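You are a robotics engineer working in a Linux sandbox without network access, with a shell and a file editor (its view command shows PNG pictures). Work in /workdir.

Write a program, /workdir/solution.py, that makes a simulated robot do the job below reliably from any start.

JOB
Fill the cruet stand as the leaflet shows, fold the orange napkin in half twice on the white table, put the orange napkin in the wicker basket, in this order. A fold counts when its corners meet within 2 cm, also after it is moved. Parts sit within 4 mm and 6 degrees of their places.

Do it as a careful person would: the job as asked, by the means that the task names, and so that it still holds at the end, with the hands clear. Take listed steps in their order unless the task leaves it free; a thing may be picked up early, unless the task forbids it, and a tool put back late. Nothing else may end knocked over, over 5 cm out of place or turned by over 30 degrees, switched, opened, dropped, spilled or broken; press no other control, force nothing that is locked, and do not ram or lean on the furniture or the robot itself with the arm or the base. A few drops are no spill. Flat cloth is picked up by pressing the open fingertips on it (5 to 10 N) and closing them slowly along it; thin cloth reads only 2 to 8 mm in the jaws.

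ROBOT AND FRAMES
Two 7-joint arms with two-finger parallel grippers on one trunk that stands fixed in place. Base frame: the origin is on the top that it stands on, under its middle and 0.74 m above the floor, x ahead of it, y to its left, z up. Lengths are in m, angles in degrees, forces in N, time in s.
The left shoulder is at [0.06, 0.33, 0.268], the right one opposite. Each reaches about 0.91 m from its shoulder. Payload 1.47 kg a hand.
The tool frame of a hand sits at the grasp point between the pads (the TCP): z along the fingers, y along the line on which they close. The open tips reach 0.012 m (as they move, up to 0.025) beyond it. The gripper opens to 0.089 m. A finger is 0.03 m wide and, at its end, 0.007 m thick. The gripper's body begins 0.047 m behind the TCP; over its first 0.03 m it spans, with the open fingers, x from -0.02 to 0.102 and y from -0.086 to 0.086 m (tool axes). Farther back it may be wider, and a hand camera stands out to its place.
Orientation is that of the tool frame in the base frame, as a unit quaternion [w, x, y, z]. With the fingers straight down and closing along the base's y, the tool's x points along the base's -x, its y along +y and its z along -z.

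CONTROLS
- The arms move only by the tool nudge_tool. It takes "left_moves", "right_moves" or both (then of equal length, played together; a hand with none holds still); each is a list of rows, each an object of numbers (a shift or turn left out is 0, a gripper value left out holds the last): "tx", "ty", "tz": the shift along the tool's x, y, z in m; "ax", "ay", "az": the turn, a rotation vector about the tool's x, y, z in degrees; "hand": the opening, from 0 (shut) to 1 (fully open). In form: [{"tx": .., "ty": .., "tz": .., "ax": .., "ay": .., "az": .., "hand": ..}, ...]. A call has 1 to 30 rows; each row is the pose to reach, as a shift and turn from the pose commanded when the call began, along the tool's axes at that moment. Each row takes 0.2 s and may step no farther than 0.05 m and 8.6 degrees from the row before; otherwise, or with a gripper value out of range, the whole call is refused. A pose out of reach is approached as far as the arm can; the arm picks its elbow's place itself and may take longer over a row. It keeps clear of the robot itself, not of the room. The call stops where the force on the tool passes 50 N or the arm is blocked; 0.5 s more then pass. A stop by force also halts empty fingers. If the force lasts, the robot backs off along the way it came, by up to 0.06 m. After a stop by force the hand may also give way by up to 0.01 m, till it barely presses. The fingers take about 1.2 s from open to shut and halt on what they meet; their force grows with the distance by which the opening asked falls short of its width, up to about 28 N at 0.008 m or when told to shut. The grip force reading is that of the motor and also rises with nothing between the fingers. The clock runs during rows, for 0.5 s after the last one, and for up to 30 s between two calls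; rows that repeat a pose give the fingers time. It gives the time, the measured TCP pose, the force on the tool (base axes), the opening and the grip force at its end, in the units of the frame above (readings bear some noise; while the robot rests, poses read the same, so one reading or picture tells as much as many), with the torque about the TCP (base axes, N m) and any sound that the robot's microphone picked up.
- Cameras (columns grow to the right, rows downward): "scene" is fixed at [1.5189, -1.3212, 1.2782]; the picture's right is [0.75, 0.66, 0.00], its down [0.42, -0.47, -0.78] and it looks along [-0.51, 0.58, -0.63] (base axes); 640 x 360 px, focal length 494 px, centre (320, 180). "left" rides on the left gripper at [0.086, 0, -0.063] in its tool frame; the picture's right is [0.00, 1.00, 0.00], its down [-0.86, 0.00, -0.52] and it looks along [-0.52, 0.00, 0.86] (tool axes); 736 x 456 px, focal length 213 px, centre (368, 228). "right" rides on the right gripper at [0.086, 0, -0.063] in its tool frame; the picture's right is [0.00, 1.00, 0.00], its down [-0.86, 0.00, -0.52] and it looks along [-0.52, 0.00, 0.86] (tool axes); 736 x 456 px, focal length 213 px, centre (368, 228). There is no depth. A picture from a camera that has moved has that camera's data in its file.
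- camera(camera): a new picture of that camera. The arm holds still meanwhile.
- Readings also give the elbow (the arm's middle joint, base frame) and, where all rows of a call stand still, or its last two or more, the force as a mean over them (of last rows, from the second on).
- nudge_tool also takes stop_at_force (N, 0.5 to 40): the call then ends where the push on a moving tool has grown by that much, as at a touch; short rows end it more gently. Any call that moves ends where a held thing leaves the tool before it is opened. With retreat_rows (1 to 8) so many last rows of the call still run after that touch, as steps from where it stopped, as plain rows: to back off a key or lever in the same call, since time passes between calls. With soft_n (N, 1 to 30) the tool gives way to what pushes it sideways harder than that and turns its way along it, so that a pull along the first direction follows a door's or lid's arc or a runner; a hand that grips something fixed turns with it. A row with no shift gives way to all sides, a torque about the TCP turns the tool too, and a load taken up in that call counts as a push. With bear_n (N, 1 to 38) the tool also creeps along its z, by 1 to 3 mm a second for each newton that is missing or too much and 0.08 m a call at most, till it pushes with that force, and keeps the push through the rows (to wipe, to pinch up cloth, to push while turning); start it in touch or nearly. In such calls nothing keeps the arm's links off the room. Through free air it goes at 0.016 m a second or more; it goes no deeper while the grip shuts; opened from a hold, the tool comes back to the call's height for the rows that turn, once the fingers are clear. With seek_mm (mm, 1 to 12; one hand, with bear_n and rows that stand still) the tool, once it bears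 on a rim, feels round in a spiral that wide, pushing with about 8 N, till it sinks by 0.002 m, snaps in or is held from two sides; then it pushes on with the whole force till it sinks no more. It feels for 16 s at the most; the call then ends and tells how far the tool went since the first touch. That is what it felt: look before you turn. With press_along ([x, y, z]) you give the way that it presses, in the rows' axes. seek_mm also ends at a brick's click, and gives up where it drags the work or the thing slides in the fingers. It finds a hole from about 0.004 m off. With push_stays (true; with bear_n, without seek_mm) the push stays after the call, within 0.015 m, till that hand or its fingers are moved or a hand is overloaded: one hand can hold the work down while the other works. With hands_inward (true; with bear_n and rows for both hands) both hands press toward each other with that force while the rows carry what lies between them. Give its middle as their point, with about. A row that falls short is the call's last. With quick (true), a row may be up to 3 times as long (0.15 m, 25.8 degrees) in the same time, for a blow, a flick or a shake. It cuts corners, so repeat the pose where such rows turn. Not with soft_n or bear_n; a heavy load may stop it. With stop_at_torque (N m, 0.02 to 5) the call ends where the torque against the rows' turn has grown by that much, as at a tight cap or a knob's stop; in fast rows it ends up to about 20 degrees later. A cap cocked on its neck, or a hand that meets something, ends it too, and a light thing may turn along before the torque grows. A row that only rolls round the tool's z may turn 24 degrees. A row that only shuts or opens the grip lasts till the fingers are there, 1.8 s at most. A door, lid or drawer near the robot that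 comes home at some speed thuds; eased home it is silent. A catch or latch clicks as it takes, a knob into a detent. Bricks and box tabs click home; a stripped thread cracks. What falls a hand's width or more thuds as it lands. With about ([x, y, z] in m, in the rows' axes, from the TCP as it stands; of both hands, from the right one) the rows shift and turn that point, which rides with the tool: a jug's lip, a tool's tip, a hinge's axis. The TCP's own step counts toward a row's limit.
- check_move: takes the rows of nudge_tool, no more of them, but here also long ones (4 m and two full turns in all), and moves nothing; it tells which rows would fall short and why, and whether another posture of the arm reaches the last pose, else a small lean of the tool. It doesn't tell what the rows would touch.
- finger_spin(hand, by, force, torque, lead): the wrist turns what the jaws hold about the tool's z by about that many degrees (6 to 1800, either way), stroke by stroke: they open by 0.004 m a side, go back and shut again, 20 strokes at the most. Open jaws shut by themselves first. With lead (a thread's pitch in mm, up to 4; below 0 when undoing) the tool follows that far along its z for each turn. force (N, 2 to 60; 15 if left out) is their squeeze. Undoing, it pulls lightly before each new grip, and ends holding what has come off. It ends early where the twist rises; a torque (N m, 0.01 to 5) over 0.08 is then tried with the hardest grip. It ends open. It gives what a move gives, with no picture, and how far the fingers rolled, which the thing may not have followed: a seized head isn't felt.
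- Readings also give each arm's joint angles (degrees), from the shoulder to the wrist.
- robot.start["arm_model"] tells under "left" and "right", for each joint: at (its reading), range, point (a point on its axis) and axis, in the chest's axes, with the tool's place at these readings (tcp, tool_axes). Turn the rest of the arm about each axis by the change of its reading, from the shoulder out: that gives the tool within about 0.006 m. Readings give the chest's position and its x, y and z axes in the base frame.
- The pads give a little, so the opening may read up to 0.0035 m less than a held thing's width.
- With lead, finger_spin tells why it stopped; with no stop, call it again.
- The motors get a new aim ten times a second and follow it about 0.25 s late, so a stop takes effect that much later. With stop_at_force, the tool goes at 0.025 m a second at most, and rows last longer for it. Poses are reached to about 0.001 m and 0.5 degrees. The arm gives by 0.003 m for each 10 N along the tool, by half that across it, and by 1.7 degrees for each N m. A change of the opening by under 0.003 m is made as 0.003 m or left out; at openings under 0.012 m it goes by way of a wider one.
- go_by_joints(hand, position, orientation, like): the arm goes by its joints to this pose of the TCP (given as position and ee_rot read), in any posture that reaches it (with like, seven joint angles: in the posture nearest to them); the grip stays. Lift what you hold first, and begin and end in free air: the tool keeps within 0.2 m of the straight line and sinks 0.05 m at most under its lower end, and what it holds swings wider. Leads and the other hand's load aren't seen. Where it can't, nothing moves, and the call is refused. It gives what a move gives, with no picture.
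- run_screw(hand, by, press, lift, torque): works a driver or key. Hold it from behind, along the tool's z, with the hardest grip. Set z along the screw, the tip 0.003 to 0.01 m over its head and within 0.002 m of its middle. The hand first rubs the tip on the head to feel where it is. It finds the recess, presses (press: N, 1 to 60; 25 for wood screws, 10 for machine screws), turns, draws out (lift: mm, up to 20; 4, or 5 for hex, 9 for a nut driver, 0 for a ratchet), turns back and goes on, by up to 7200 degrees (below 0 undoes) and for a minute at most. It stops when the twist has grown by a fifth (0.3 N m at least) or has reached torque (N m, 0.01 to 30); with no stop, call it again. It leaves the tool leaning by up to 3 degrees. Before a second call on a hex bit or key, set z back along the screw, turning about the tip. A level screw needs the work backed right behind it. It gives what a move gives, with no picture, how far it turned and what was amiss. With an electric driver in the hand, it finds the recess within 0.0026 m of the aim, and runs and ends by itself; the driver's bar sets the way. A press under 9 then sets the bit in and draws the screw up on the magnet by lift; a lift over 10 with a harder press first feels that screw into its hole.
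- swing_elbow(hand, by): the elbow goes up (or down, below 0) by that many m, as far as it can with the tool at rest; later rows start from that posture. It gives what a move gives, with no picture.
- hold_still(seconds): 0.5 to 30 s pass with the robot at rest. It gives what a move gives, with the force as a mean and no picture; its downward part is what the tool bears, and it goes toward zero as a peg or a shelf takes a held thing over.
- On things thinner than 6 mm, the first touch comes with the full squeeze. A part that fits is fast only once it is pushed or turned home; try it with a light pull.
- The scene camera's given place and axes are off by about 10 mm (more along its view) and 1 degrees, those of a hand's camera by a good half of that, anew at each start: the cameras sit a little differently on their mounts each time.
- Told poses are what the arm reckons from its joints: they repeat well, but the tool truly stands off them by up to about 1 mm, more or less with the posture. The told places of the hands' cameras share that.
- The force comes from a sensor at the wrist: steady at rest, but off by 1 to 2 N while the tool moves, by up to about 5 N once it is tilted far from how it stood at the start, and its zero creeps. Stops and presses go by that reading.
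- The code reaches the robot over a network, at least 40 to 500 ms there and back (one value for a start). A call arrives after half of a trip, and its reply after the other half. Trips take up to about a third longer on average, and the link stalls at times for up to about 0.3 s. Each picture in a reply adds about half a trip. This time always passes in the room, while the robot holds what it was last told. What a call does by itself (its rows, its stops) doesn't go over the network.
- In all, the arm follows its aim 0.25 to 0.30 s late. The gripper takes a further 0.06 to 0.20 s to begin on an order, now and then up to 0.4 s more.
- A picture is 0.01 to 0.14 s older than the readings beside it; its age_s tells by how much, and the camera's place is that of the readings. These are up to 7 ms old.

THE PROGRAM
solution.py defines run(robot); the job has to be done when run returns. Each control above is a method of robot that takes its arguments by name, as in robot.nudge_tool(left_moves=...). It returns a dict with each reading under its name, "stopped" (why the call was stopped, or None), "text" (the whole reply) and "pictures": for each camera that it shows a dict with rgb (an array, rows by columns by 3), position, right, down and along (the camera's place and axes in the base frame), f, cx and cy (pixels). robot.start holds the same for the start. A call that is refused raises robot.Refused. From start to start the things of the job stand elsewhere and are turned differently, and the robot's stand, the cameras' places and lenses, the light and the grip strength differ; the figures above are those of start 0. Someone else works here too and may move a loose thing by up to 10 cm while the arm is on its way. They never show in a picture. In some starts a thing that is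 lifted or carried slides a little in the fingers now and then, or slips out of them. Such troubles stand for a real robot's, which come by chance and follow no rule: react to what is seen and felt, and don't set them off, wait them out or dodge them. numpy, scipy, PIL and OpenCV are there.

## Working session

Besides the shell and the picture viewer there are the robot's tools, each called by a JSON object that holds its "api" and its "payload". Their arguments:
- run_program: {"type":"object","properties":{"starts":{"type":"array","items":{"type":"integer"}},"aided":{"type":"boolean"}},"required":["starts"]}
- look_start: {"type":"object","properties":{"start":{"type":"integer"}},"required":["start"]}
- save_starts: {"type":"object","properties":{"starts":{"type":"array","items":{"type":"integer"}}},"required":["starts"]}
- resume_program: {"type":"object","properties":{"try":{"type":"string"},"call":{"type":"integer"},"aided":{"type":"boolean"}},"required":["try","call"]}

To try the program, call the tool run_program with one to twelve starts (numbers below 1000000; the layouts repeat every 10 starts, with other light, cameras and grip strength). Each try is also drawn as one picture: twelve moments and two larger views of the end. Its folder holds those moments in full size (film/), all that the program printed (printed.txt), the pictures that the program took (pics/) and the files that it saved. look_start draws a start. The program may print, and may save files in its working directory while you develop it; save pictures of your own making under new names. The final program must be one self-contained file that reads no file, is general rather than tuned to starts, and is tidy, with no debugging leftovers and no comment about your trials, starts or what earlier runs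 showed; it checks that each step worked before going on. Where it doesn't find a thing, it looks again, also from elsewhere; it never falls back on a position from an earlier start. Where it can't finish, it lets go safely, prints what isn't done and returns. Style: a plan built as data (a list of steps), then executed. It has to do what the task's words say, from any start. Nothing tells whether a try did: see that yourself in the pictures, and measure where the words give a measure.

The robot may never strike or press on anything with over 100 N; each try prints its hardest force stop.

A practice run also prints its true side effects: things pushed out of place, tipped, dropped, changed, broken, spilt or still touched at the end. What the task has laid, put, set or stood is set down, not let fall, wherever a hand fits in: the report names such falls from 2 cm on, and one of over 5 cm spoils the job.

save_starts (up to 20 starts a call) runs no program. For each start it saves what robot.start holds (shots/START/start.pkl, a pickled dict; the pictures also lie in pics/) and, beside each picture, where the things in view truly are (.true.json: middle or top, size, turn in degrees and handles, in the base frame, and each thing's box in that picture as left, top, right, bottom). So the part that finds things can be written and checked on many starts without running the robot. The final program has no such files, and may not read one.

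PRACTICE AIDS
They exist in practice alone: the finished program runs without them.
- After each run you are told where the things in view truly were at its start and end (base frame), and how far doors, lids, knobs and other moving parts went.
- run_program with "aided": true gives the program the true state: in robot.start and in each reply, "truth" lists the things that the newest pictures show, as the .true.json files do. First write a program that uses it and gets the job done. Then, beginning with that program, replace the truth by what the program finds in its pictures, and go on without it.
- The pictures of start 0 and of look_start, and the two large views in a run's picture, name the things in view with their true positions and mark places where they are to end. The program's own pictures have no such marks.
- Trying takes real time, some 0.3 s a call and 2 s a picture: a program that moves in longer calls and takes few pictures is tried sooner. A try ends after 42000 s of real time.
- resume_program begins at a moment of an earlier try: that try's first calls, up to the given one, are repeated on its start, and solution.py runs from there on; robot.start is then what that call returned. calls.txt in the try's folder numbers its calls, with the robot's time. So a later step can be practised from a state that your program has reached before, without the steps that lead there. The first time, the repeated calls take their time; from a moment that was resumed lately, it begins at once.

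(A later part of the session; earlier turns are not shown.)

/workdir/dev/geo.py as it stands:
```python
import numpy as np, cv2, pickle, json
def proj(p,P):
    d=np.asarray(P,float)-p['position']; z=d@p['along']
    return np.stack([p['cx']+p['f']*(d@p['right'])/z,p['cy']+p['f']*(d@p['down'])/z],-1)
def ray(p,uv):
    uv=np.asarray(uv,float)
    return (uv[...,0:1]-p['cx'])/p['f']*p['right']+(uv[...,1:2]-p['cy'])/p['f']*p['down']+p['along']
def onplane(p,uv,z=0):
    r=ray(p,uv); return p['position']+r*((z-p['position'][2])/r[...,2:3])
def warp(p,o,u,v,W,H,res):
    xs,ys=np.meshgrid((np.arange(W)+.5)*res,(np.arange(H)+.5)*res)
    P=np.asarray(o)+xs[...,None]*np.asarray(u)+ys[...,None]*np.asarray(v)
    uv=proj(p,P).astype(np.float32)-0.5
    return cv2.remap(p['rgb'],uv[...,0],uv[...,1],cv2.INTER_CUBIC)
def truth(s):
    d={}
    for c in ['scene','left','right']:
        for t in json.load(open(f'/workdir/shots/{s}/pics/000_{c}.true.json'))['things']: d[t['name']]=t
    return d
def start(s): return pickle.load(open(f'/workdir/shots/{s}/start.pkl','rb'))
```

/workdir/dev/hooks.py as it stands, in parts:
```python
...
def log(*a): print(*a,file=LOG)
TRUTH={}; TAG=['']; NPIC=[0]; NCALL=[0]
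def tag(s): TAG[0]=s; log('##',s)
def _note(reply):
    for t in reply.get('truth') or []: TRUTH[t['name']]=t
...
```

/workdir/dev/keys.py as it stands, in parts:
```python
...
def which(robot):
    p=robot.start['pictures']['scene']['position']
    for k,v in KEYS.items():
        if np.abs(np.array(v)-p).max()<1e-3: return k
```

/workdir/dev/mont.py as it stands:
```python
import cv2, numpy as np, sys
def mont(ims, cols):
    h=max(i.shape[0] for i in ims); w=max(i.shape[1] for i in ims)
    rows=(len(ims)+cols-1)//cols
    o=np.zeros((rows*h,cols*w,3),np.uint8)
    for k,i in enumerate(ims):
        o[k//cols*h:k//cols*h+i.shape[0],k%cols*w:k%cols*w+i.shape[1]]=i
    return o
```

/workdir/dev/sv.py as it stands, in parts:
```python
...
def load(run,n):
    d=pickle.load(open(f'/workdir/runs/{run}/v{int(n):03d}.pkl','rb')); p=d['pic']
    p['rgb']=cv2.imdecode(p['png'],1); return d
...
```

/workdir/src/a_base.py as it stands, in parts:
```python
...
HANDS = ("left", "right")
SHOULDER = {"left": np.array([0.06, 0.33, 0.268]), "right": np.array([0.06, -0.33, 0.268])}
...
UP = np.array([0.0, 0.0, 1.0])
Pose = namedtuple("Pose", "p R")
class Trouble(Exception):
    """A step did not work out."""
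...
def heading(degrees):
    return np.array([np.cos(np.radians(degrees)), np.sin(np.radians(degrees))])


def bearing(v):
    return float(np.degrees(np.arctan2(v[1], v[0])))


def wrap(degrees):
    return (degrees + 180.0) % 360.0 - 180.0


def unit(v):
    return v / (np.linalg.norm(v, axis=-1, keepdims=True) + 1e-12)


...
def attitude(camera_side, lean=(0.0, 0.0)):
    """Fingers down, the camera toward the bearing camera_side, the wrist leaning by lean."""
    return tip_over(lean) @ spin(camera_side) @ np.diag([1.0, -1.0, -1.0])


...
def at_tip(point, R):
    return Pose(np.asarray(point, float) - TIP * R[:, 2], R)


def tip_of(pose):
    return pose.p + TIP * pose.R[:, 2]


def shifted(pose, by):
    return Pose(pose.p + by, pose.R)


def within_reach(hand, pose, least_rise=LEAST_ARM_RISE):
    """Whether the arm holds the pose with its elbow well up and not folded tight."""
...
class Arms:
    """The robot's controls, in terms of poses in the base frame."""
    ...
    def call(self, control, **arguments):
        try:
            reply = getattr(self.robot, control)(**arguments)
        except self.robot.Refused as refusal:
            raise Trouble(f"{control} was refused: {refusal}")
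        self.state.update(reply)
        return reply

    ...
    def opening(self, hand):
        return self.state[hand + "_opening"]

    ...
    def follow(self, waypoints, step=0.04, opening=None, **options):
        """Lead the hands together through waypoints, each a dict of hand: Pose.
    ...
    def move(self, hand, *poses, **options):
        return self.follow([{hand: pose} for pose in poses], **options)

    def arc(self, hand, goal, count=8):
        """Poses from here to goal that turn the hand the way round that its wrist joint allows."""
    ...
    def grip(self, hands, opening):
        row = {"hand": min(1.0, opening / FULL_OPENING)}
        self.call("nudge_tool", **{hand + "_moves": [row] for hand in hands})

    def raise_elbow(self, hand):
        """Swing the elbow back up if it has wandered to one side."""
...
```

View /workdir/view/a.png

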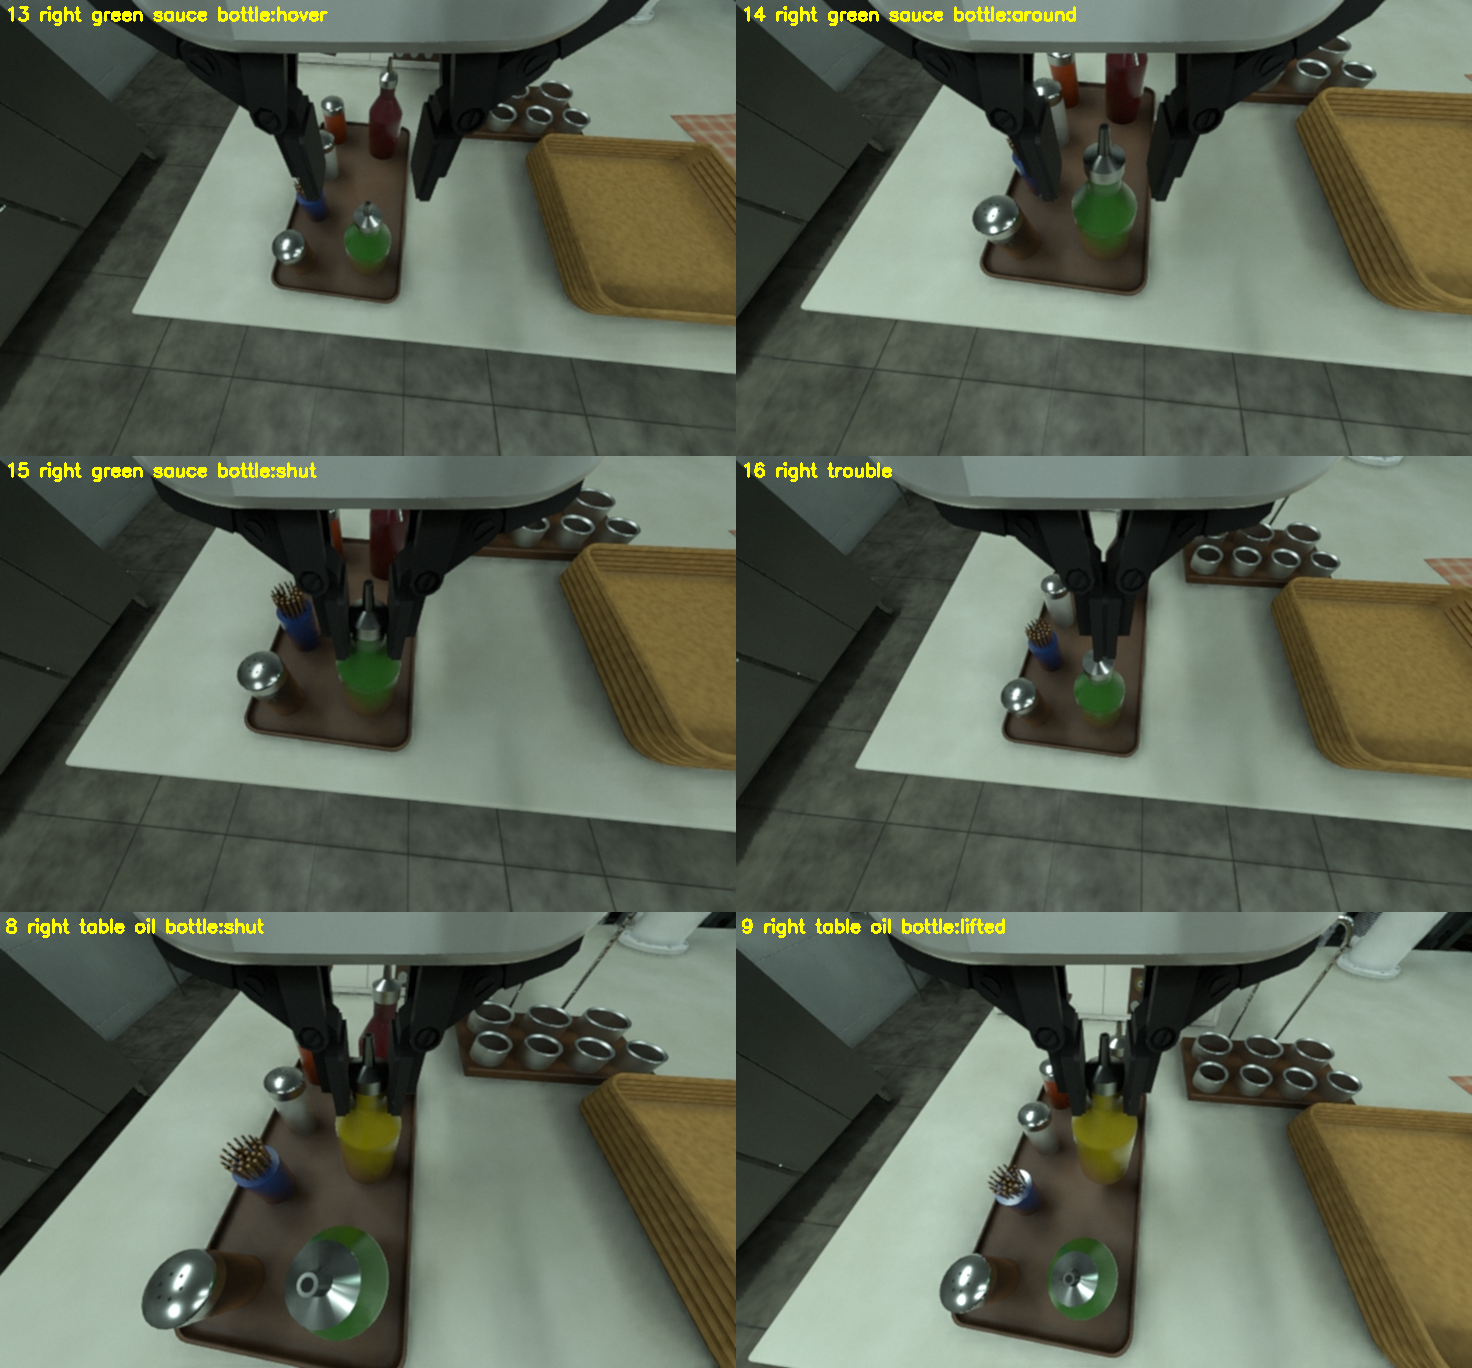

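```bash
cd /workdir; cat runs/005_start7/printed.txt | cut -c1-420; ls runs/005_start7; python - <<'EOF'
import sys; sys.path.insert(0,'dev')
from geo import *
for s in range(10):
    T=truth(s); ty=T['white table']['top'][1]
    n=T['orange napkin']; b=T['wicker basket']; st=T['cruet stand']
    print(s,ty,'nap',np.round(np.array(n['own_corners'])[:,:2],3).tolist(),'bask',b.get('centre'),b.get('yaw'),'stand',st['centre'][:2])
print(T['orange napkin']); print(T['wicker basket']); print(T.keys())
EOF
```

```text
{'op': 0.04, 'ins': 0.018, 'flip': True}
ix [3, 2, 0, 1]
 short right [ 2.5 -0.6  1.9] [36.4, 35.3, 13.0, 69.3, 3.2, 65.3, -46.0] 
s0 t 12.4 ([[0.836, 0.179, 0.001], [0.821, 0.522, 0.001], [0.479, 0.513, 0.001], [0.494, 0.17, 0.001]], 0.002, 1.0) op 0.0888 0.0888
 pinched right None [0.5134 0.189  0.0037] [0.0, -1.6, 6.8] 0.002 24.9 [37.6, 49.4, 11.2, 82.7, 4.2, 37.9, -50.6] 4.2
 pinched left None [0.4993 0.4986 0.0006] [-1.0, -0.6, 7.3] 0.002 25.2 [13.4, 24.3, -33.6, 127.9, 24.1, 33.5, -126.7] 4.2
s1 t 20.4 ([[0.818, 0.177, 0.001], [0.804, 0.52, 0.001], [0.499, 0.513, 0.001], [0.514, 0.175, 0.001]], 0.018, 0.98) op 0.002 0.002
 short right [ 1.8 -0.9 -4.4] [41.2, 5.0, 18.4, 91.2, 6.7, 71.5, -32.1] 
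 short left [ 0.   0.7 -3.3] [13.0, -39.3, -27.2, 121.6, -16.6, 94.7, -99.9] 
s2 t 24.4 ([[0.33, 0.146, 0.04], [0.33, 0.49, 0.043], [0.319, 0.492, 0.352], [0.321, 0.15, 0.348]], 0.367, 0.08) op 0.002 0.002
s3 t 28.3 ([[0.369, 0.146, 0.001], [0.369, 0.488, 0.001], [0.54, 0.493, 0.155], [0.539, 0.151, 0.152]], 0.17, 0.53) op 0.002 0.002
s4 t 31.7 ([[0.373, 0.145, 0.001], [0.356, 0.486, 0.001], [0.378, 0.488, 0.007], [0.378, 0.146, 0.006]], 0.024, 0.46) op 0.002 0.002
s5 t 34.1 ([[0.373, 0.145, 0.001], [0.356, 0.485, 0.001], [0.341, 0.479, 0.001], [0.363, 0.146, 0.001]], 0.019, 0.53) op 0.04 0.04
miss [-10.   1.] [-15.  -6.] [[0.336, 0.48, 0.016], [0.363, 0.146, 0.001], [0.523, 0.162, 0.001], [0.495, 0.5, 0.019]]
calls.txt
film
film.png
pics
printed.txt
s0_left.pkl
s0_right.pkl
s1_left.pkl
s1_right.pkl
s2_left.pkl
s2_right.pkl
s2_scene.pkl
s3_left.pkl
s3_right.pkl
s3_scene.pkl
s4_left.pkl
s4_right.pkl
s5_left.pkl
s5_right.pkl
s5_scene.pkl
solution.pyTraceback (most recent call last):
  File "<stdin>", line 5, in <module>
KeyError: 'wicker basket'
```

```bash
cd /workdir; python - <<'EOF'
import sys; sys.path.insert(0,'dev')
from geo import *
T=truth(0)
for k,v in T.items():
    if 'bottle' in k or 'shaker' in k: continue
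    print({a:b for a,b in v.items() if a!='box'})
for s in range(10):
    T=truth(s); ty=T['white table']['top'][1]
    n=T['orange napkin']; b=[v for k,v in T.items() if 'basket' in k][0]; st=T['cruet stand']
    print(s,ty,'nap',np.round(np.array(n['own_corners'])[:,:2],3).tolist(),'bask',b.get('centre')[:2],b.get('yaw'),'stand',st['centre'][:2])
import pickle
ims=[]
from mont import *
for n in ['s1_right','s2_scene','s3_right','s3_scene','s4_right','s5_right','s5_left','s5_scene']:
    d=pickle.load(open(f'runs/005_start7/{n}.pkl','rb'))['pic']; i=d['rgb'][...,::-1]
    if 'scene' not in n: i=i[::-1,::-1]
    i=np.ascontiguousarray(i); cv2.putText(i,n,(5,20),0,0.7,(0,255,255),2); ims.append(i)
cv2.imwrite('view/a.png',mont(ims,2))
EOF
```

```text
{'name': 'cruet stand', 'centre': [0.485, -0.145, 0.082], 'size': [0.22, 0.136, 0.163], 'yaw': 90.0, 'tilt': 0, 'foot_top_z': [0.0, 0.163]}
{'name': 'toothpick holder', 'centre': [0.698, -0.418, 0.037], 'size': [0.032, 0.032, 0.066], 'yaw': 81.0, 'tilt': 0, 'foot_top_z': [0.004, 0.07]}
{'name': 'orange napkin', 'centre': [0.663, 0.375, 0.0], 'corners': [[0.497, 0.547, 0.001], [0.496, 0.203, 0.001], [0.838, 0.196, 0.001], [0.839, 0.54, 0.001]], 'top_z': 0.002, 'own_corners': [[0.838, 0.196, 0.001], [0.839, 0.54, 0.001], [0.497, 0.547, 0.001], [0.496, 0.203, 0.001]], 'lies_open': 1.0}
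{'name': 'white table', 'top': [0.39, -0.025, 0.0], 'size': [1.19, 0.93], 'yaw': 90.0}
{'name': 'wicker basket inside', 'top': [0.7, 0.006, 0.004], 'size': [0.228, 0.228], 'yaw': 94.0}
{'name': 'cruet leaflet', 'centre': [0.229, -0.368, 0.133], 'size': [0.42, 0.193, 0.265], 'yaw': 86.0, 'tilt': 0, 'foot_top_z': [0.0, 0.265]}Traceback (most recent call last):
  File "<stdin>", line 10, in <module>
TypeError: 'NoneType' object is not subscriptable
```

View /workdir/view/a.png

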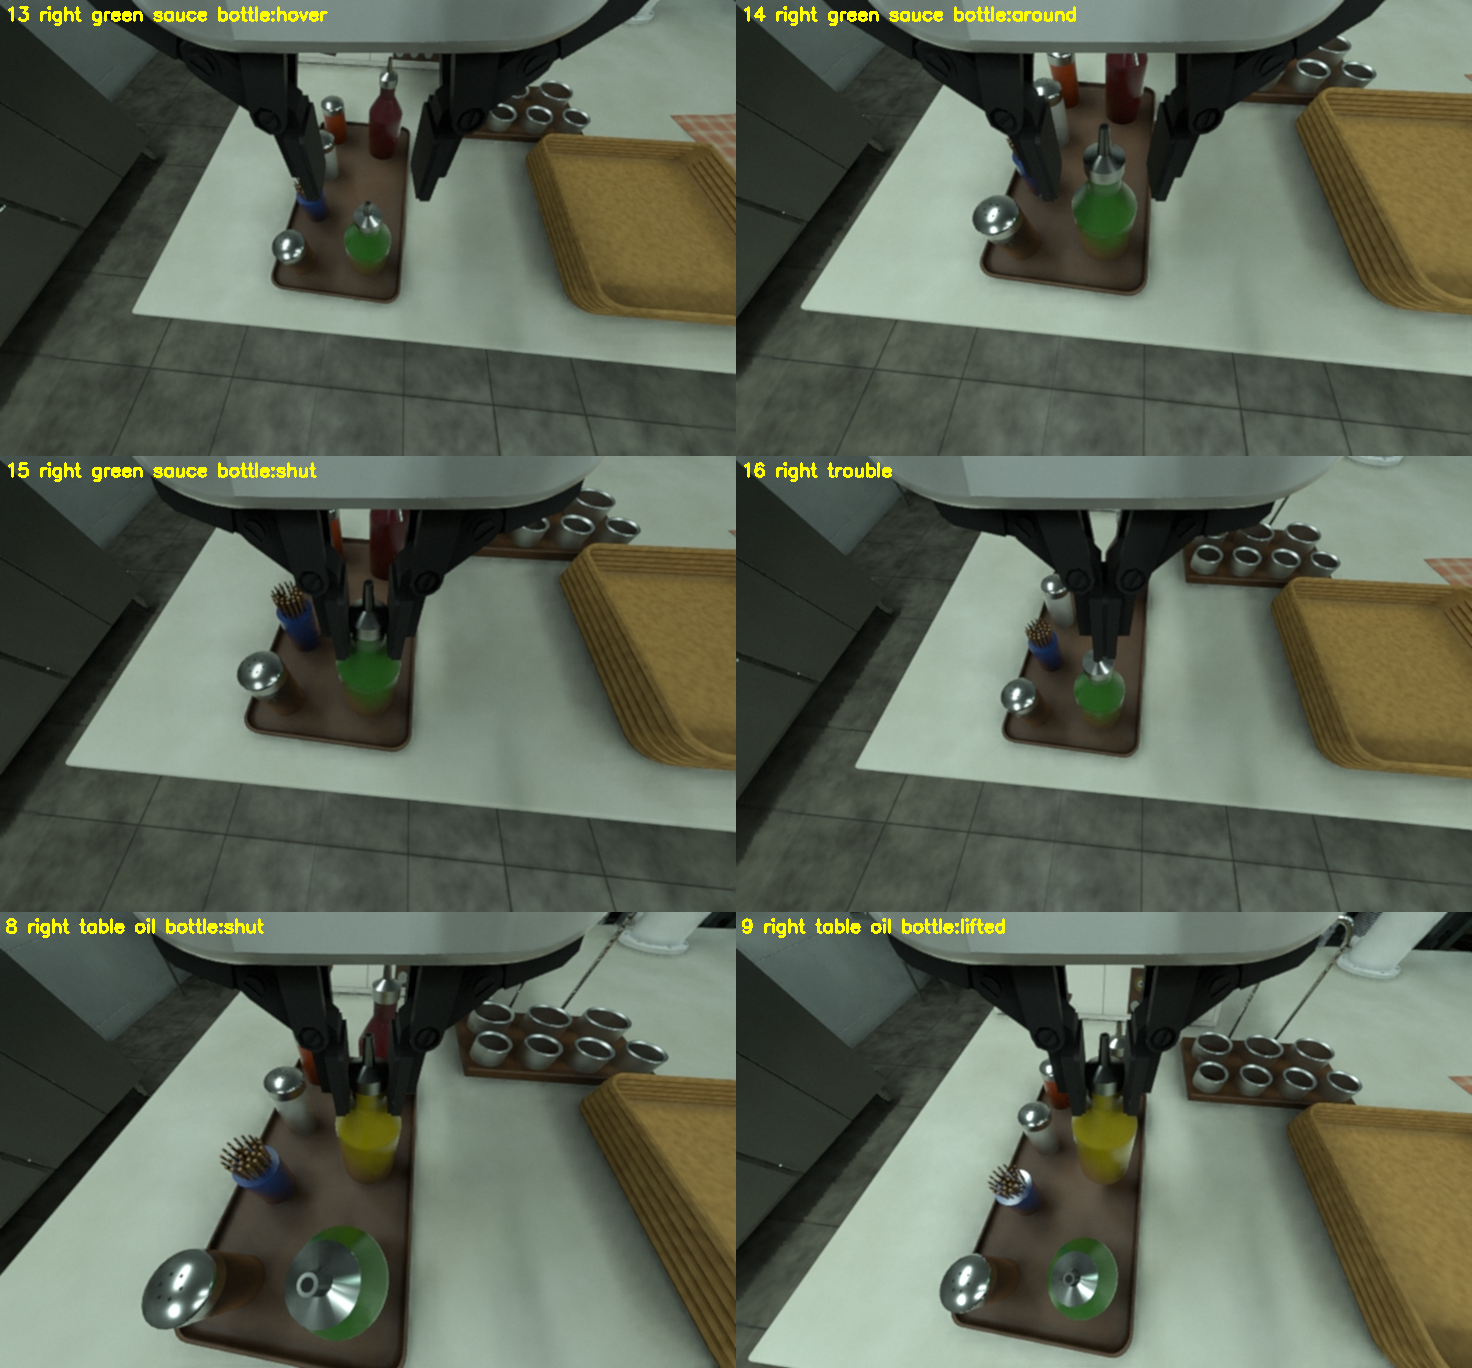

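```bash
cd /workdir; python - <<'EOF'
import sys; sys.path.insert(0,'dev')
from geo import *
for s in range(10):
    T=truth(s); ty=T['white table']['top'][1]
    n=T['orange napkin']; b=T['wicker basket inside']; st=T['cruet stand']
    print(s,ty,'nap',np.round(np.array(n['own_corners'])[:,:2],2).tolist(),'bask',b['top'][:2],b.get('yaw'),'stand',st['centre'][:2])
import pickle
ims=[]
from mont import *
for n in ['s2_scene','s3_scene','s3_right','s4_right','s5_left','s5_scene']:
    d=pickle.load(open(f'runs/005_start7/{n}.pkl','rb'))['pic']; i=d['rgb'][...,::-1]
    if 'scene' not in n: i=i[::-1,::-1]
    i=np.ascontiguousarray(i); cv2.putText(i,n,(5,20),0,0.7,(0,255,255),2); ims.append(i)
cv2.imwrite('view/b.png',mont(ims,2))
EOF
```

```text
0 -0.025 nap [[0.84, 0.2], [0.84, 0.54], [0.5, 0.55], [0.5, 0.2]] bask [0.7, 0.006] 94.0 stand [0.485, -0.145]
1 0.075 nap [[0.8, 0.27], [0.77, 0.62], [0.43, 0.6], [0.46, 0.25]] bask [0.693, 0.087] 91.0 stand [0.485, -0.045]
2 -0.125 nap [[0.8, 0.08], [0.78, 0.42], [0.44, 0.41], [0.46, 0.06]] bask [0.699, -0.117] 88.0 stand [0.485, -0.249]
3 0.175 nap [[0.84, 0.4], [0.8, 0.74], [0.46, 0.71], [0.5, 0.37]] bask [0.71, 0.126] 93.0 stand [0.466, 0.052]
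4 0.125 nap [[0.81, 0.34], [0.83, 0.68], [0.49, 0.71], [0.47, 0.36]] bask [0.699, 0.159] 95.0 stand [0.485, 0.005]
5 0.025 nap [[0.83, 0.2], [0.85, 0.55], [0.5, 0.57], [0.49, 0.22]] bask [0.706, -0.007] 98.0 stand [0.485, -0.095]
6 -0.025 nap [[0.79, 0.21], [0.72, 0.55], [0.38, 0.48], [0.46, 0.14]] bask [0.693, -0.042] 92.0 stand [0.485, -0.145]
7 -0.025 nap [[0.84, 0.18], [0.82, 0.52], [0.48, 0.51], [0.49, 0.17]] bask [0.694, -0.009] 88.0 stand [0.485, -0.145]
8 -0.125 nap [[0.81, 0.1], [0.82, 0.44], [0.48, 0.46], [0.47, 0.12]] bask [0.697, -0.11] 100.0 stand [0.472, -0.242]
9 -0.125 nap [[0.77, 0.05], [0.8, 0.39], [0.46, 0.43], [0.43, 0.08]] bask [0.706, -0.089] 88.0 stand [0.464, -0.236]
```

View /workdir/view/b.png

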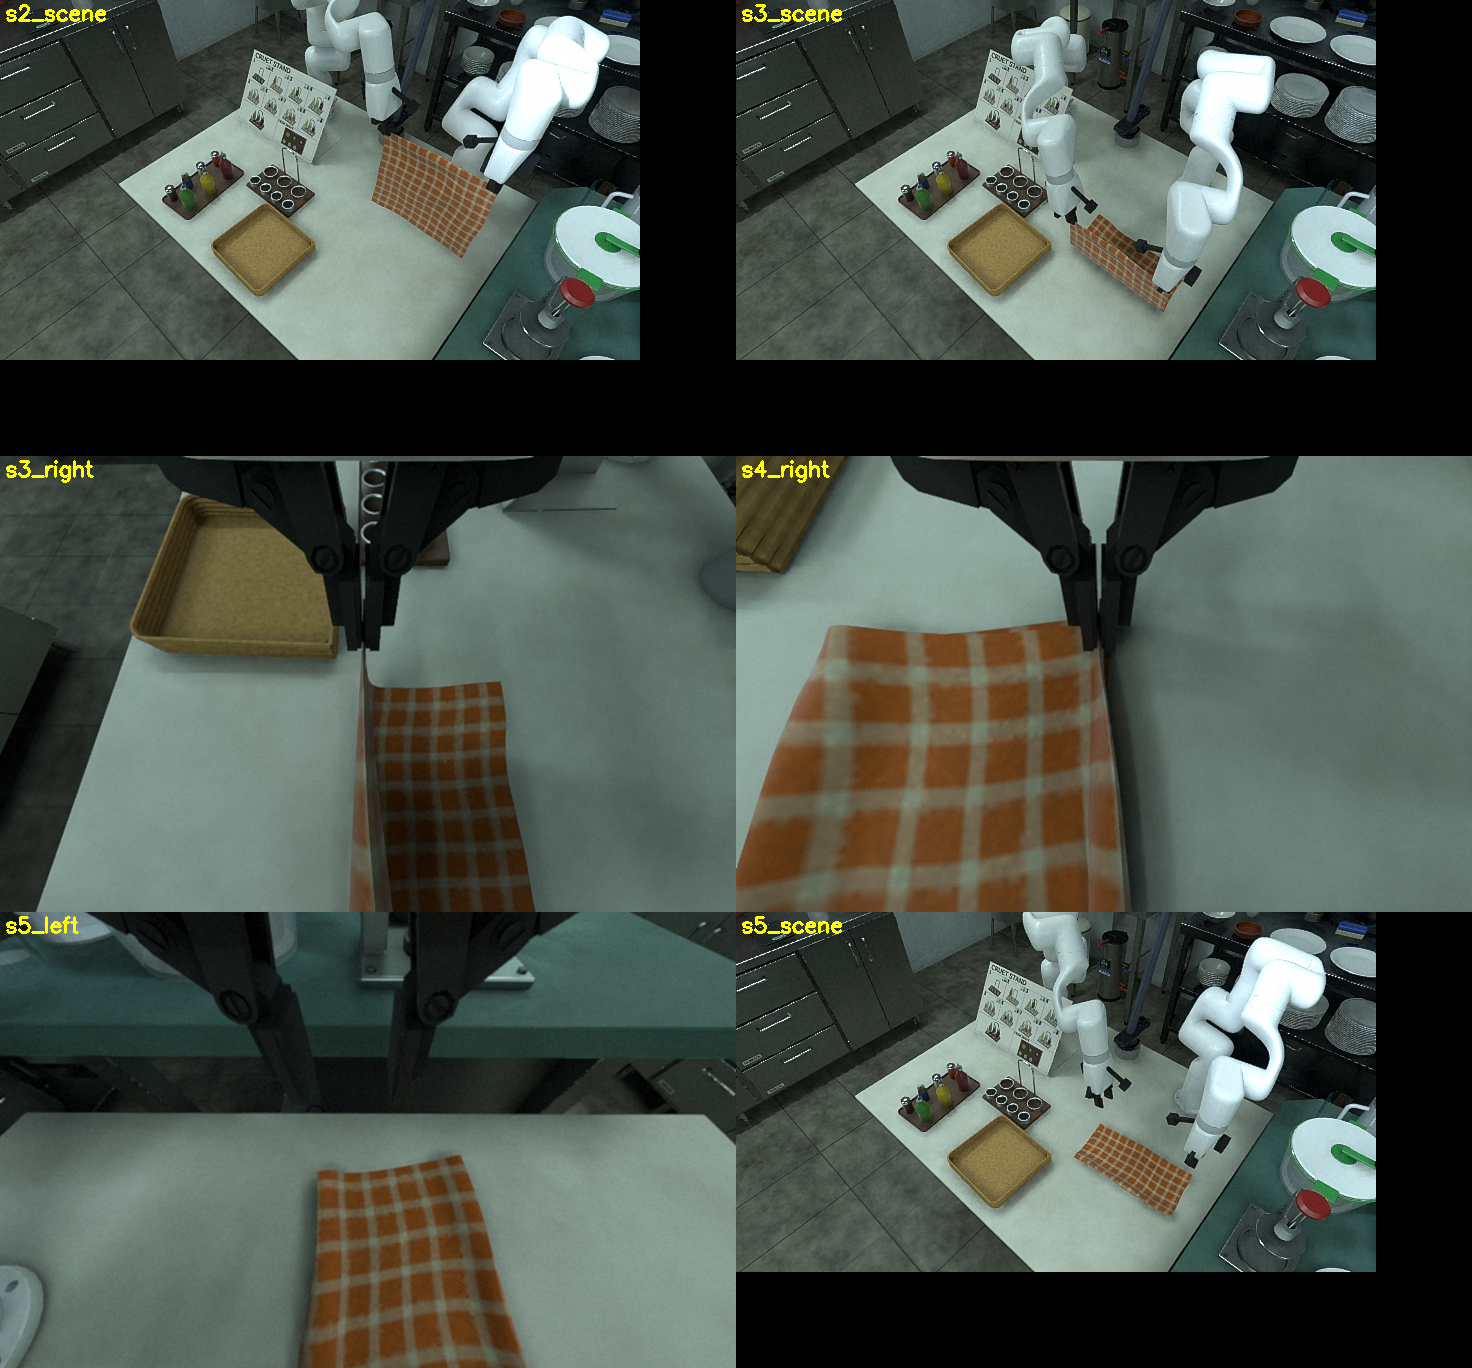

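```bash
cd /workdir; for s in 0 10 5 8 9; do echo == $s; grep -E "op'|pinched|stopped|^s[1345]|miss" runs/005_start$s/printed.txt | cut -c1-170; done; python - <<'EOF'
import sys; sys.path.insert(0,'dev')
from geo import *
from mont import *
ims=[]
for n in ['s1_right','s1_left','s2_right','s2_left','s4_right','s4_left']:
    d=pickle.load(open(f'runs/005_start7/{n}.pkl','rb'))['pic']; i=d['rgb'][::-1,::-1,::-1][90:290,288:448]
    i=cv2.resize((255*(i/255.)**0.6).astype(np.uint8),None,fx=3,fy=3,interpolation=cv2.INTER_CUBIC); cv2.putText(i,n,(5,20),0,0.7,(0,255,255),2); ims.append(i)
cv2.imwrite('view/b.png',mont(ims,3))
EOF
```

```text
== 0
{'op': 0.03, 'ins': 0.018, 'flip': True}
 pinched right None [0.515  0.2215 0.0028] [0.0, -0.3, 5.9] 0.0016 27.7 [65.9, 57.5, -27.8, 72.4, 45.2, 48.6, -65.5] 3.6
 pinched left None [0.515  0.5327 0.0131] [-1.4, -0.4, 7.2] 0.0 21.4 [19.4, 30.9, -44.4, 120.9, 33.0, 40.3, -138.0] 3.6
s1 t 18.0 ([[0.819, 0.181, 0.001], [0.824, 0.526, 0.001], [0.482, 0.528, 0.001], [0.51, 0.207, 0.0]], 0.016, 1.0) op 0.0 0.0016
s3 t 25.4 ([[0.324, 0.185, 0.004], [0.456, 0.248, 0.001], [0.365, 0.131, 0.003], [0.533, 0.153, 0.147]], 0.157, 0.27) op 0.0 0.0016
s4 t 29.9 ([[0.322, 0.186, 0.002], [0.456, 0.247, 0.001], [0.362, 0.132, 0.001], [0.237, 0.141, 0.001]], 0.036, 0.26) op 0.0 0.0016
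s5 t 32.1 ([[0.322, 0.186, 0.002], [0.456, 0.247, 0.001], [0.362, 0.132, 0.001], [0.234, 0.137, 0.001]], 0.036, 0.28) op 0.03 0.0296
miss [-88. -49.] [ -94. -115.] [[0.23, 0.121, 0.002], [0.418, 0.075, 0.014], [0.456, 0.247, 0.001], [0.287, 0.271, 0.01]]
== 10
{'op': 0.03, 'ins': 0.018, 'flip': False}
 pinched right None [0.5152 0.2218 0.0027] [-0.9, -0.7, 7.1] 0.002 21.8 [35.8, 55.2, 17.7, 74.1, -6.5, 40.8, -39.3] 4.0
 pinched left None [0.5151 0.5327 0.0132] [-0.6, 1.6, 7.3] 0.0 17.7 [7.6, 26.4, -32.0, 121.5, 22.2, 37.7, -130.3] 4.0
s1 t 21.9 ([[0.821, 0.183, 0.001], [0.824, 0.528, 0.001], [0.482, 0.527, 0.001], [0.514, 0.209, 0.0]], 0.023, 0.98) op 0.0 0.002
s3 t 26.1 ([[0.535, 0.063, 0.001], [0.612, 0.397, 0.001], [0.278, 0.374, 0.001], [0.34, 0.15, 0.15]], 0.174, 0.75) op 0.0 0.002
s4 t 31.0 ([[0.545, 0.062, 0.001], [0.608, 0.399, 0.001], [0.317, 0.276, 0.001], [0.53, 0.065, 0.002]], 0.034, 0.57) op 0.0 0.002
s5 t 34.0 ([[0.545, 0.062, 0.001], [0.608, 0.399, 0.001], [0.317, 0.276, 0.001], [0.512, 0.071, 0.002]], 0.033, 0.57) op 0.03 0.03
miss [-33.   9.] [-291. -123.] [[0.41, 0.104, 0.017], [0.545, 0.062, 0.001], [0.608, 0.399, 0.001], [0.454, 0.401, 0.004]]
== 5
{'op': 0.022, 'ins': 0.014, 'flip': True}
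 pinched right None [0.5085 0.2419 0.0034] [-0.8, -0.2, 7.7] 0.0012 0.1 [42.0, 56.5, 11.5, 70.0, -0.5, 42.1, -38.8] 12.7
 pinched left None [0.5201 0.5519 0.0006] [-0.6, -0.2, 7.0] 0.0 23.7 [11.2, 32.7, -38.3, 117.7, 31.8, 40.0, -141.0] 12.7
s1 t 28.2 ([[0.809, 0.191, 0.001], [0.843, 0.533, 0.001], [0.509, 0.565, 0.0], [0.493, 0.224, 0.001]], 0.013, 1.0) op 0.0 0.0012
stopped stopped in row 3 (right hand): the held thing left the tool; the commanded pose is now the measured one
s3 t 37.5 ([[0.811, 0.191, 0.001], [0.839, 0.534, 0.001], [0.5, 0.56, 0.001], [0.479, 0.224, 0.001]], 0.004, 1.0) op 0.0 0.0
== 8
{'op': 0.03, 'ins': 0.025, 'flip': True}
 pinched right None [0.4934 0.1358 0.0044] [-1.0, -1.5, 7.0] 0.0 19.7 [37.1, 39.4, 8.6, 100.1, 9.4, 29.7, -51.8] 4.0
 pinched left None [0.5019 0.4472 0.0132] [0.1, -0.1, 7.8] 0.0 20.7 [-14.8, 16.5, 0.0, 131.5, -0.4, 31.9, -107.3] 4.0
s1 t 22.2 ([[0.807, 0.102, 0.001], [0.818, 0.445, 0.001], [0.477, 0.462, 0.001], [0.485, 0.12, 0.0]], 0.011, 1.0) op 0.0 0.0
s3 t 32.2 ([[0.807, 0.102, 0.001], [0.818, 0.446, 0.001], [0.476, 0.461, 0.001], [0.474, 0.12, 0.001]], 0.002, 1.0) op 0.0 0.0
s4 t 36.2 ([[0.807, 0.102, 0.001], [0.818, 0.446, 0.001], [0.476, 0.461, 0.001], [0.474, 0.12, 0.001]], 0.002, 1.0) op 0.0 0.0
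s5 t 38.9 ([[0.807, 0.102, 0.001], [0.818, 0.446, 0.001], [0.476, 0.461, 0.001], [0.474, 0.12, 0.001]], 0.002, 1.0) op 0.03 0.03
miss [-333.   18.] [-342.   15.] [[0.474, 0.12, 0.001], [0.807, 0.102, 0.001], [0.818, 0.446, 0.001], [0.476, 0.461, 0.001]]
== 9
{'op': 0.03, 'ins': 0.01, 'flip': False}
 pinched right None [0.444  0.1011 0.0039] [-0.9, 0.1, 7.3] 0.0 22.9 [28.4, 31.6, 18.0, 116.4, 1.2, 21.5, -42.3] 4.2
 pinched left None [0.469  0.4115 0.0014] [-0.1, -0.1, 7.4] 0.008 26.6 [6.5, 13.1, -17.0, 140.5, 9.3, 26.7, -113.6] 4.2
s1 t 18.0 ([[0.768, 0.065, 0.001], [0.776, 0.409, 0.001], [0.465, 0.426, 0.0], [0.442, 0.087, 0.0]], 0.015, 0.95) op 0.008 0.0
s3 t 20.9 ([[0.652, 0.188, 0.001], [0.495, 0.494, -0.003], [0.339, 0.404, 0.158], [0.314, 0.172, 0.001]], 0.167, 0.69) op 0.002 0.0
stopped stopped in row 14 (right hand): the arm was blocked (upper arm on something outside); the commanded pose is now the measured one
s4 t 24.5 ([[0.651, 0.187, 0.001], [0.495, 0.494, -0.003], [0.452, 0.463, 0.069], [0.375, 0.196, 0.017]], 0.077, 0.56) op 0.002 0.0
stopped stopped in row 2 (left hand): the force on the tool passed its limit at 56 N (the readings are from after the stop); the commanded pose is now the measured one
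s5 t 25.6 ([[0.651, 0.187, 0.001], [0.495, 0.494, -0.003], [0.47, 0.483, 0.006], [0.377, 0.195, 0.014]], 0.029, 0.56) op 0.024 0.03
miss [-274.    8.] [-25. -11.] [[0.362, 0.426, 0.016], [0.348, 0.201, 0.001], [0.651, 0.187, 0.001], [0.495, 0.494, -0.003]]
```

View /workdir/view/b.png

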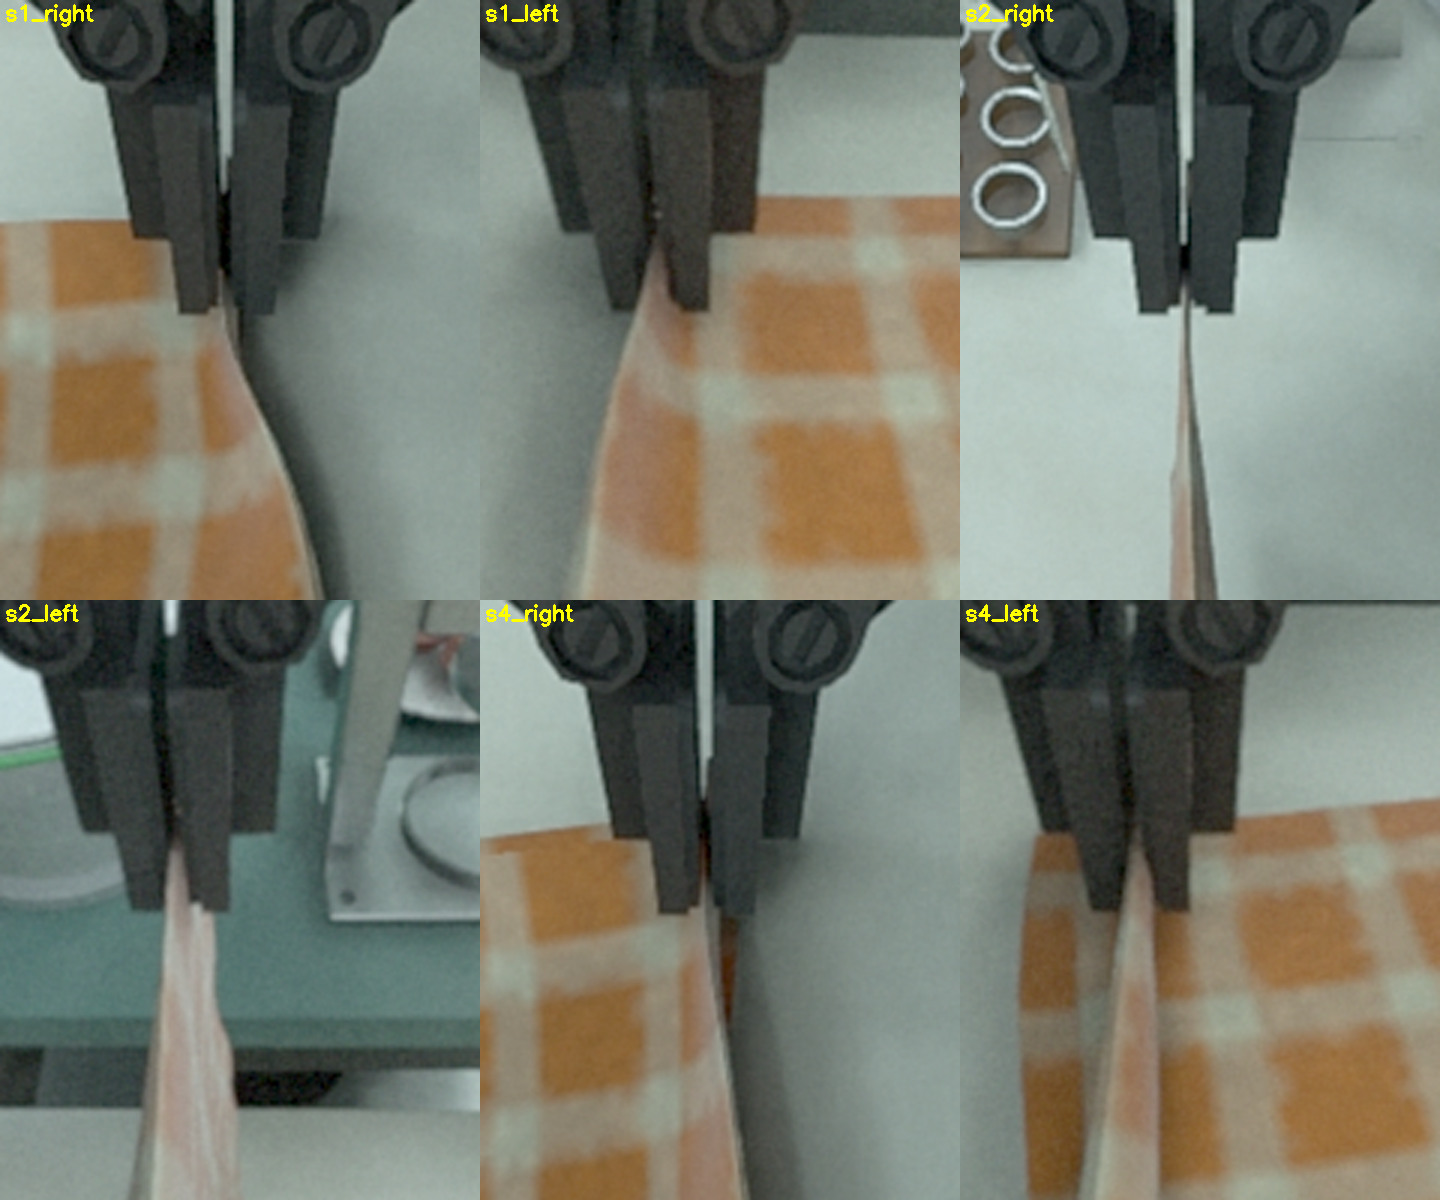

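```bash
cd /workdir; cat dev/keys.py | cut -c1-300 | head -8; cat > dev/e6.py <<'EOF'
SIGN={'right':-1,'left':1}
def reaching(hand,tip,side,lean,toward,limit=40):
    for more in range(0,limit+1,2):
        pose=at_tip(tip,attitude(side,np.asarray(lean)+toward*more))
        if within_reach(hand,pose): return pose
    return None
class Hem:
    def __init__(s,width,inward,splay): s.width=width; s.inward=inward; s.splay=splay
    def poses(s,middle,across,z,air=True):
        v=heading(across); out={}
        for h,g in SIGN.items():
            tip=np.r_[middle+g*v*s.width/2,z]; side=across+(180 if (h=='left')==s.inward else 0)
            home=unit((SHOULDER[h]-tip)[:2])
            P=reaching(h,tip,side,g*v*s.splay[h],home if air else v*np.sign(v@home),40 if air else 20)
            if P is None: raise Trouble(f'{h} cannot reach {tip}')
            out[h]=shifted(P,UP*0.015*abs(P.R[2,0]))
        return out
def run(robot):
    k=which(robot); A=Arms(robot); _note(robot.start)
    V={7:dict(op=.04,ins=.018,rel='press',F=7),17:dict(op=.05,ins=.022,rel='press',F=7),6:dict(op=.04,ins=.018,rel='air',F=7),
       16:dict(op=.05,ins=.015,rel='air',F=9),2:dict(op=.05,ins=.028,rel='press',F=9),1:dict(op=.06,ins=.02,rel='press',F=7),
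       9:dict(op=.04,ins=.024,rel='low',F=9),5:dict(op=.05,ins=.022,rel='low',F=5)}[k]
    print(V); op=V['op']; ins=V['ins']; SIDE=0.021
    def pic(s,*cs):
        for c in cs: tag(s); A.call('camera',camera=c)
        t=TRUTH['orange napkin']; log(s,'own',t['own_corners'],'out',t['corners'],t['top_z'])
        return np.array(t['own_corners'])[:,:2],np.array(t['corners'])[:,:2]
    def go(goal):
        L={h:A.arc(h,goal[h]) for h in goal}; A.follow([{h:L[h][i] for h in L} for i in range(8)],step=0.045,opening=op)
    def up(z): A.follow([{h:at_tip(np.r_[tip_of(A.pose(h))[:2],z],A.pose(h).R) for h in HANDS}],step=0.045)
    def pinch(H,m,ac):
        for a in range(3):
            A.follow([H.poses(m,ac,z,False) for z in (0.04,0.012)],opening=op)
            A.follow([H.poses(m,ac,0.004,False)])
            rows=[{}]*3+[{'hand':float(x)} for x in np.linspace(op/0.089,0,7)[1:]]+[{'hand':0.0}]
            A.call('nudge_tool',left_moves=rows,right_moves=rows,bear_n=V['F'])
            print(' pinch',A.opening('right'),A.opening('left'))
            if min(A.opening(h) for h in HANDS)>0.0008: return
            release(H,m,ac,'press')
        raise Trouble('no pinch')
    def release(H,m,ac,how):
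        if how=='press':
            A.follow([H.poses(m,ac,0.006,False)])
            rows=[{}]*3+[{'hand':float(x)} for x in np.linspace(0,op/0.089,7)[1:]]+[{}]
            A.call('nudge_tool',left_moves=rows,right_moves=rows,bear_n=3)
        else:
            A.follow([H.poses(m,ac,0.02 if how=='air' else 0.008,False)]); A.grip(HANDS,op+0.015)
        A.follow([H.poses(m,ac,0.035,False)],step=0.015)
    def fold(name,H,m,ac,o,ac2,lower):
        pinch(H,m,ac); pic(name+':pinched','right')
        u=heading(ac2-90) if name=='f1' else heading(ac2+90); hang=0.343-ins-op/2
        at=lambda s,z: H.poses(o+u*s,ac2,z)
        A.follow([H.poses(m,ac,0.03,False),H.poses((m+o-u*.05)/2,(ac+ac2)/2,0.22),at(-0.05,hang+0.045)],step=0.03)
        pic(name+':hang','scene')
        A.follow([at(0,hang),at(0.17,0.155)],step=0.025)
        C,_=pic(name+':laid','right','left'); r,l=lower(C); log('lower',r,l)
        e=(r+l)/2; ac3=bearing(l-r); u=heading(bearing(u)+wrap(ac3-ac2))
        if name=='f2': e=r+heading(ac3)*(SIDE+H.width/2)
        s=ins+(0.008 if V['rel']!='press' else 0)
        A.follow([H.poses(e+u*0.09,ac3,0.115),H.poses(e+u*0.04,ac3,0.06),H.poses(e+u*s,ac3,0.025,False)],step=0.025)
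        pic(name+':back','right')
        release(H,e+u*s,ac3,V['rel']); A.follow([H.poses(e+u*s,ac3,0.18,False)],step=0.04)
        return pic(name+':done','right','left','scene')
    try:
        ty=TRUTH['white table']['top'][1]; sy=TRUTH['cruet stand']['centre'][1]
        C=np.array(TRUTH['orange napkin']['own_corners'])[:,:2]; c=C.mean(0)
        ix=[int(np.argmax((C-c)@np.array(d))) for d in [(-1,-1),(-1,1),(1,-1),(1,1)]]; nr,nl,fr,fl=C[ix]
        ac=bearing(nl-nr); m=(nr+nl)/2+heading(ac-90)*ins
        H=Hem(np.linalg.norm(nl-nr)-2*SIDE-0.002,True,{'right':0,'left':-15 if nl[1]>ty+0.53 else 0})
        A.follow([{h:Pose(np.r_[A.pose(h).p[:2],0.36],A.pose(h).R) for h in HANDS}])
        A.move('right',Pose(np.array([0.5,A.pose('right').p[1],0.36]),A.pose('right').R))
        P=H.poses(m,ac,0.22,False)
        go({'left':P['left'],'right':at_tip([0.52,-0.15,0.33],attitude(ac))}); A.raise_elbow('right'); A.raise_elbow('left')
        A.follow([P]); A.raise_elbow('right'); pic('start','right','left')
        y0=np.clip(0.15,sy+0.11+0.09,ty+0.595-0.41)
        C,O=fold('f1',H,m,ac,np.array([0.35,y0+0.1715]),90,lambda C:(C[ix[2]],C[ix[3]]))
        mm=lambda a,b: np.round(1000*(C[ix[a]]-C[ix[b]])).astype(int).tolist()
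        print('fold1',mm(0,2),mm(1,3))
        corner=(C[ix[0]]+C[ix[2]])/2; ac=bearing((C[ix[1]]+C[ix[3]])/2-corner)-90
        H=Hem(0.158-2*SIDE,False,{'right':10,'left':10}); m=corner+heading(ac)*0.079+heading(ac+90)*ins
        P=H.poses(m,ac,0.17,False)
        go({'right':P['right'],'left':at_tip([0.55,m[1]+0.2,0.2],attitude(ac))}); A.follow([P]); A.raise_elbow('right'); A.raise_elbow('left')
        pic('f2:hover','right','left','scene')
        def lower(C):
            r=(C[ix[1]]+C[ix[3]])/2; return r,r+[0.16,0]
        C,O=fold('f2',H,m,ac,np.array([0.42,y0+0.01]),0,lower)
        print('fold2',mm(0,2),mm(1,2),mm(3,2))
        corner=C.mean(0); ac=90
        H=Hem(0.15-2*SIDE,False,{'right':10,'left':10}); m=corner+heading(ac)*0.075+heading(ac-90)*ins
        P=H.poses(m,ac,0.17,False)
        go({'right':H.poses(m-[0,0.0],ac,0.2,False)['right'],'left':at_tip([0.5,m[1]+0.2,0.2],attitude(45))}); go(P); A.raise_elbow('right'); A.raise_elbow('left')
        pic('c:hover','right','left','scene')
        pinch(H,m,ac); pic('c:pinched','right')
        B=TRUTH['wicker basket inside']; b=np.array(B['top'][:2]); ac2=B['yaw']; u=heading(ac2-90); hang=0.16-ins-op/2
        A.follow([H.poses(m,ac,0.03,False),H.poses(m+[0.08,0],ac,0.16),H.poses(np.array([0.66,m[1]]),ac,0.21),H.poses(b+u*0.085,ac2,0.2)],step=0.03)
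        pic('c:hang','right','scene')
        e=b+u*(ins-0.075)
        A.follow([H.poses(b+u*0.085,ac2,hang+0.015),H.poses(e,ac2,0.016)],step=0.02)
        pic('c:laid','right')
        A.grip(HANDS,op); A.follow([H.poses(e,ac2,0.05),H.poses(e,ac2,0.2)],step=0.03)
        C,O=pic('c:done','right','left','scene'); print('basket',mm(0,2),mm(1,2),mm(3,2))
    except Trouble as e:
        print('TROUBLE',TAG[0],e); pic('trouble','scene','right','left')
EOF
cat src/a_base.py dev/keys.py dev/hooks.py dev/e6.py > solution.py; python -c "import solution"; rm -f log.txt
```

```text
KEYS={0: [1.5189, -1.3212, 1.2782], 1: [0.9404, -0.6714, 1.1221], 2: [1.0626, -0.7783, 1.0618], 3: [1.0503, 0.8657, 1.0641], 4: [1.0118, -0.5262, 1.098], 5: [0.9328, -0.9006, 0.9283], 6: [1.2064, 0.8439, 1.2965], 7: [1.0581, 0.5806, 1.1113], 8: [1.1185, -0.9251, 1.4035], 9: [1.0326, -0.9259, 0.9563]
def which(robot):
    p=robot.start['pictures']['scene']['position']
    for k,v in KEYS.items():
        if np.abs(np.array(v)-p).max()<1e-3: return k
```

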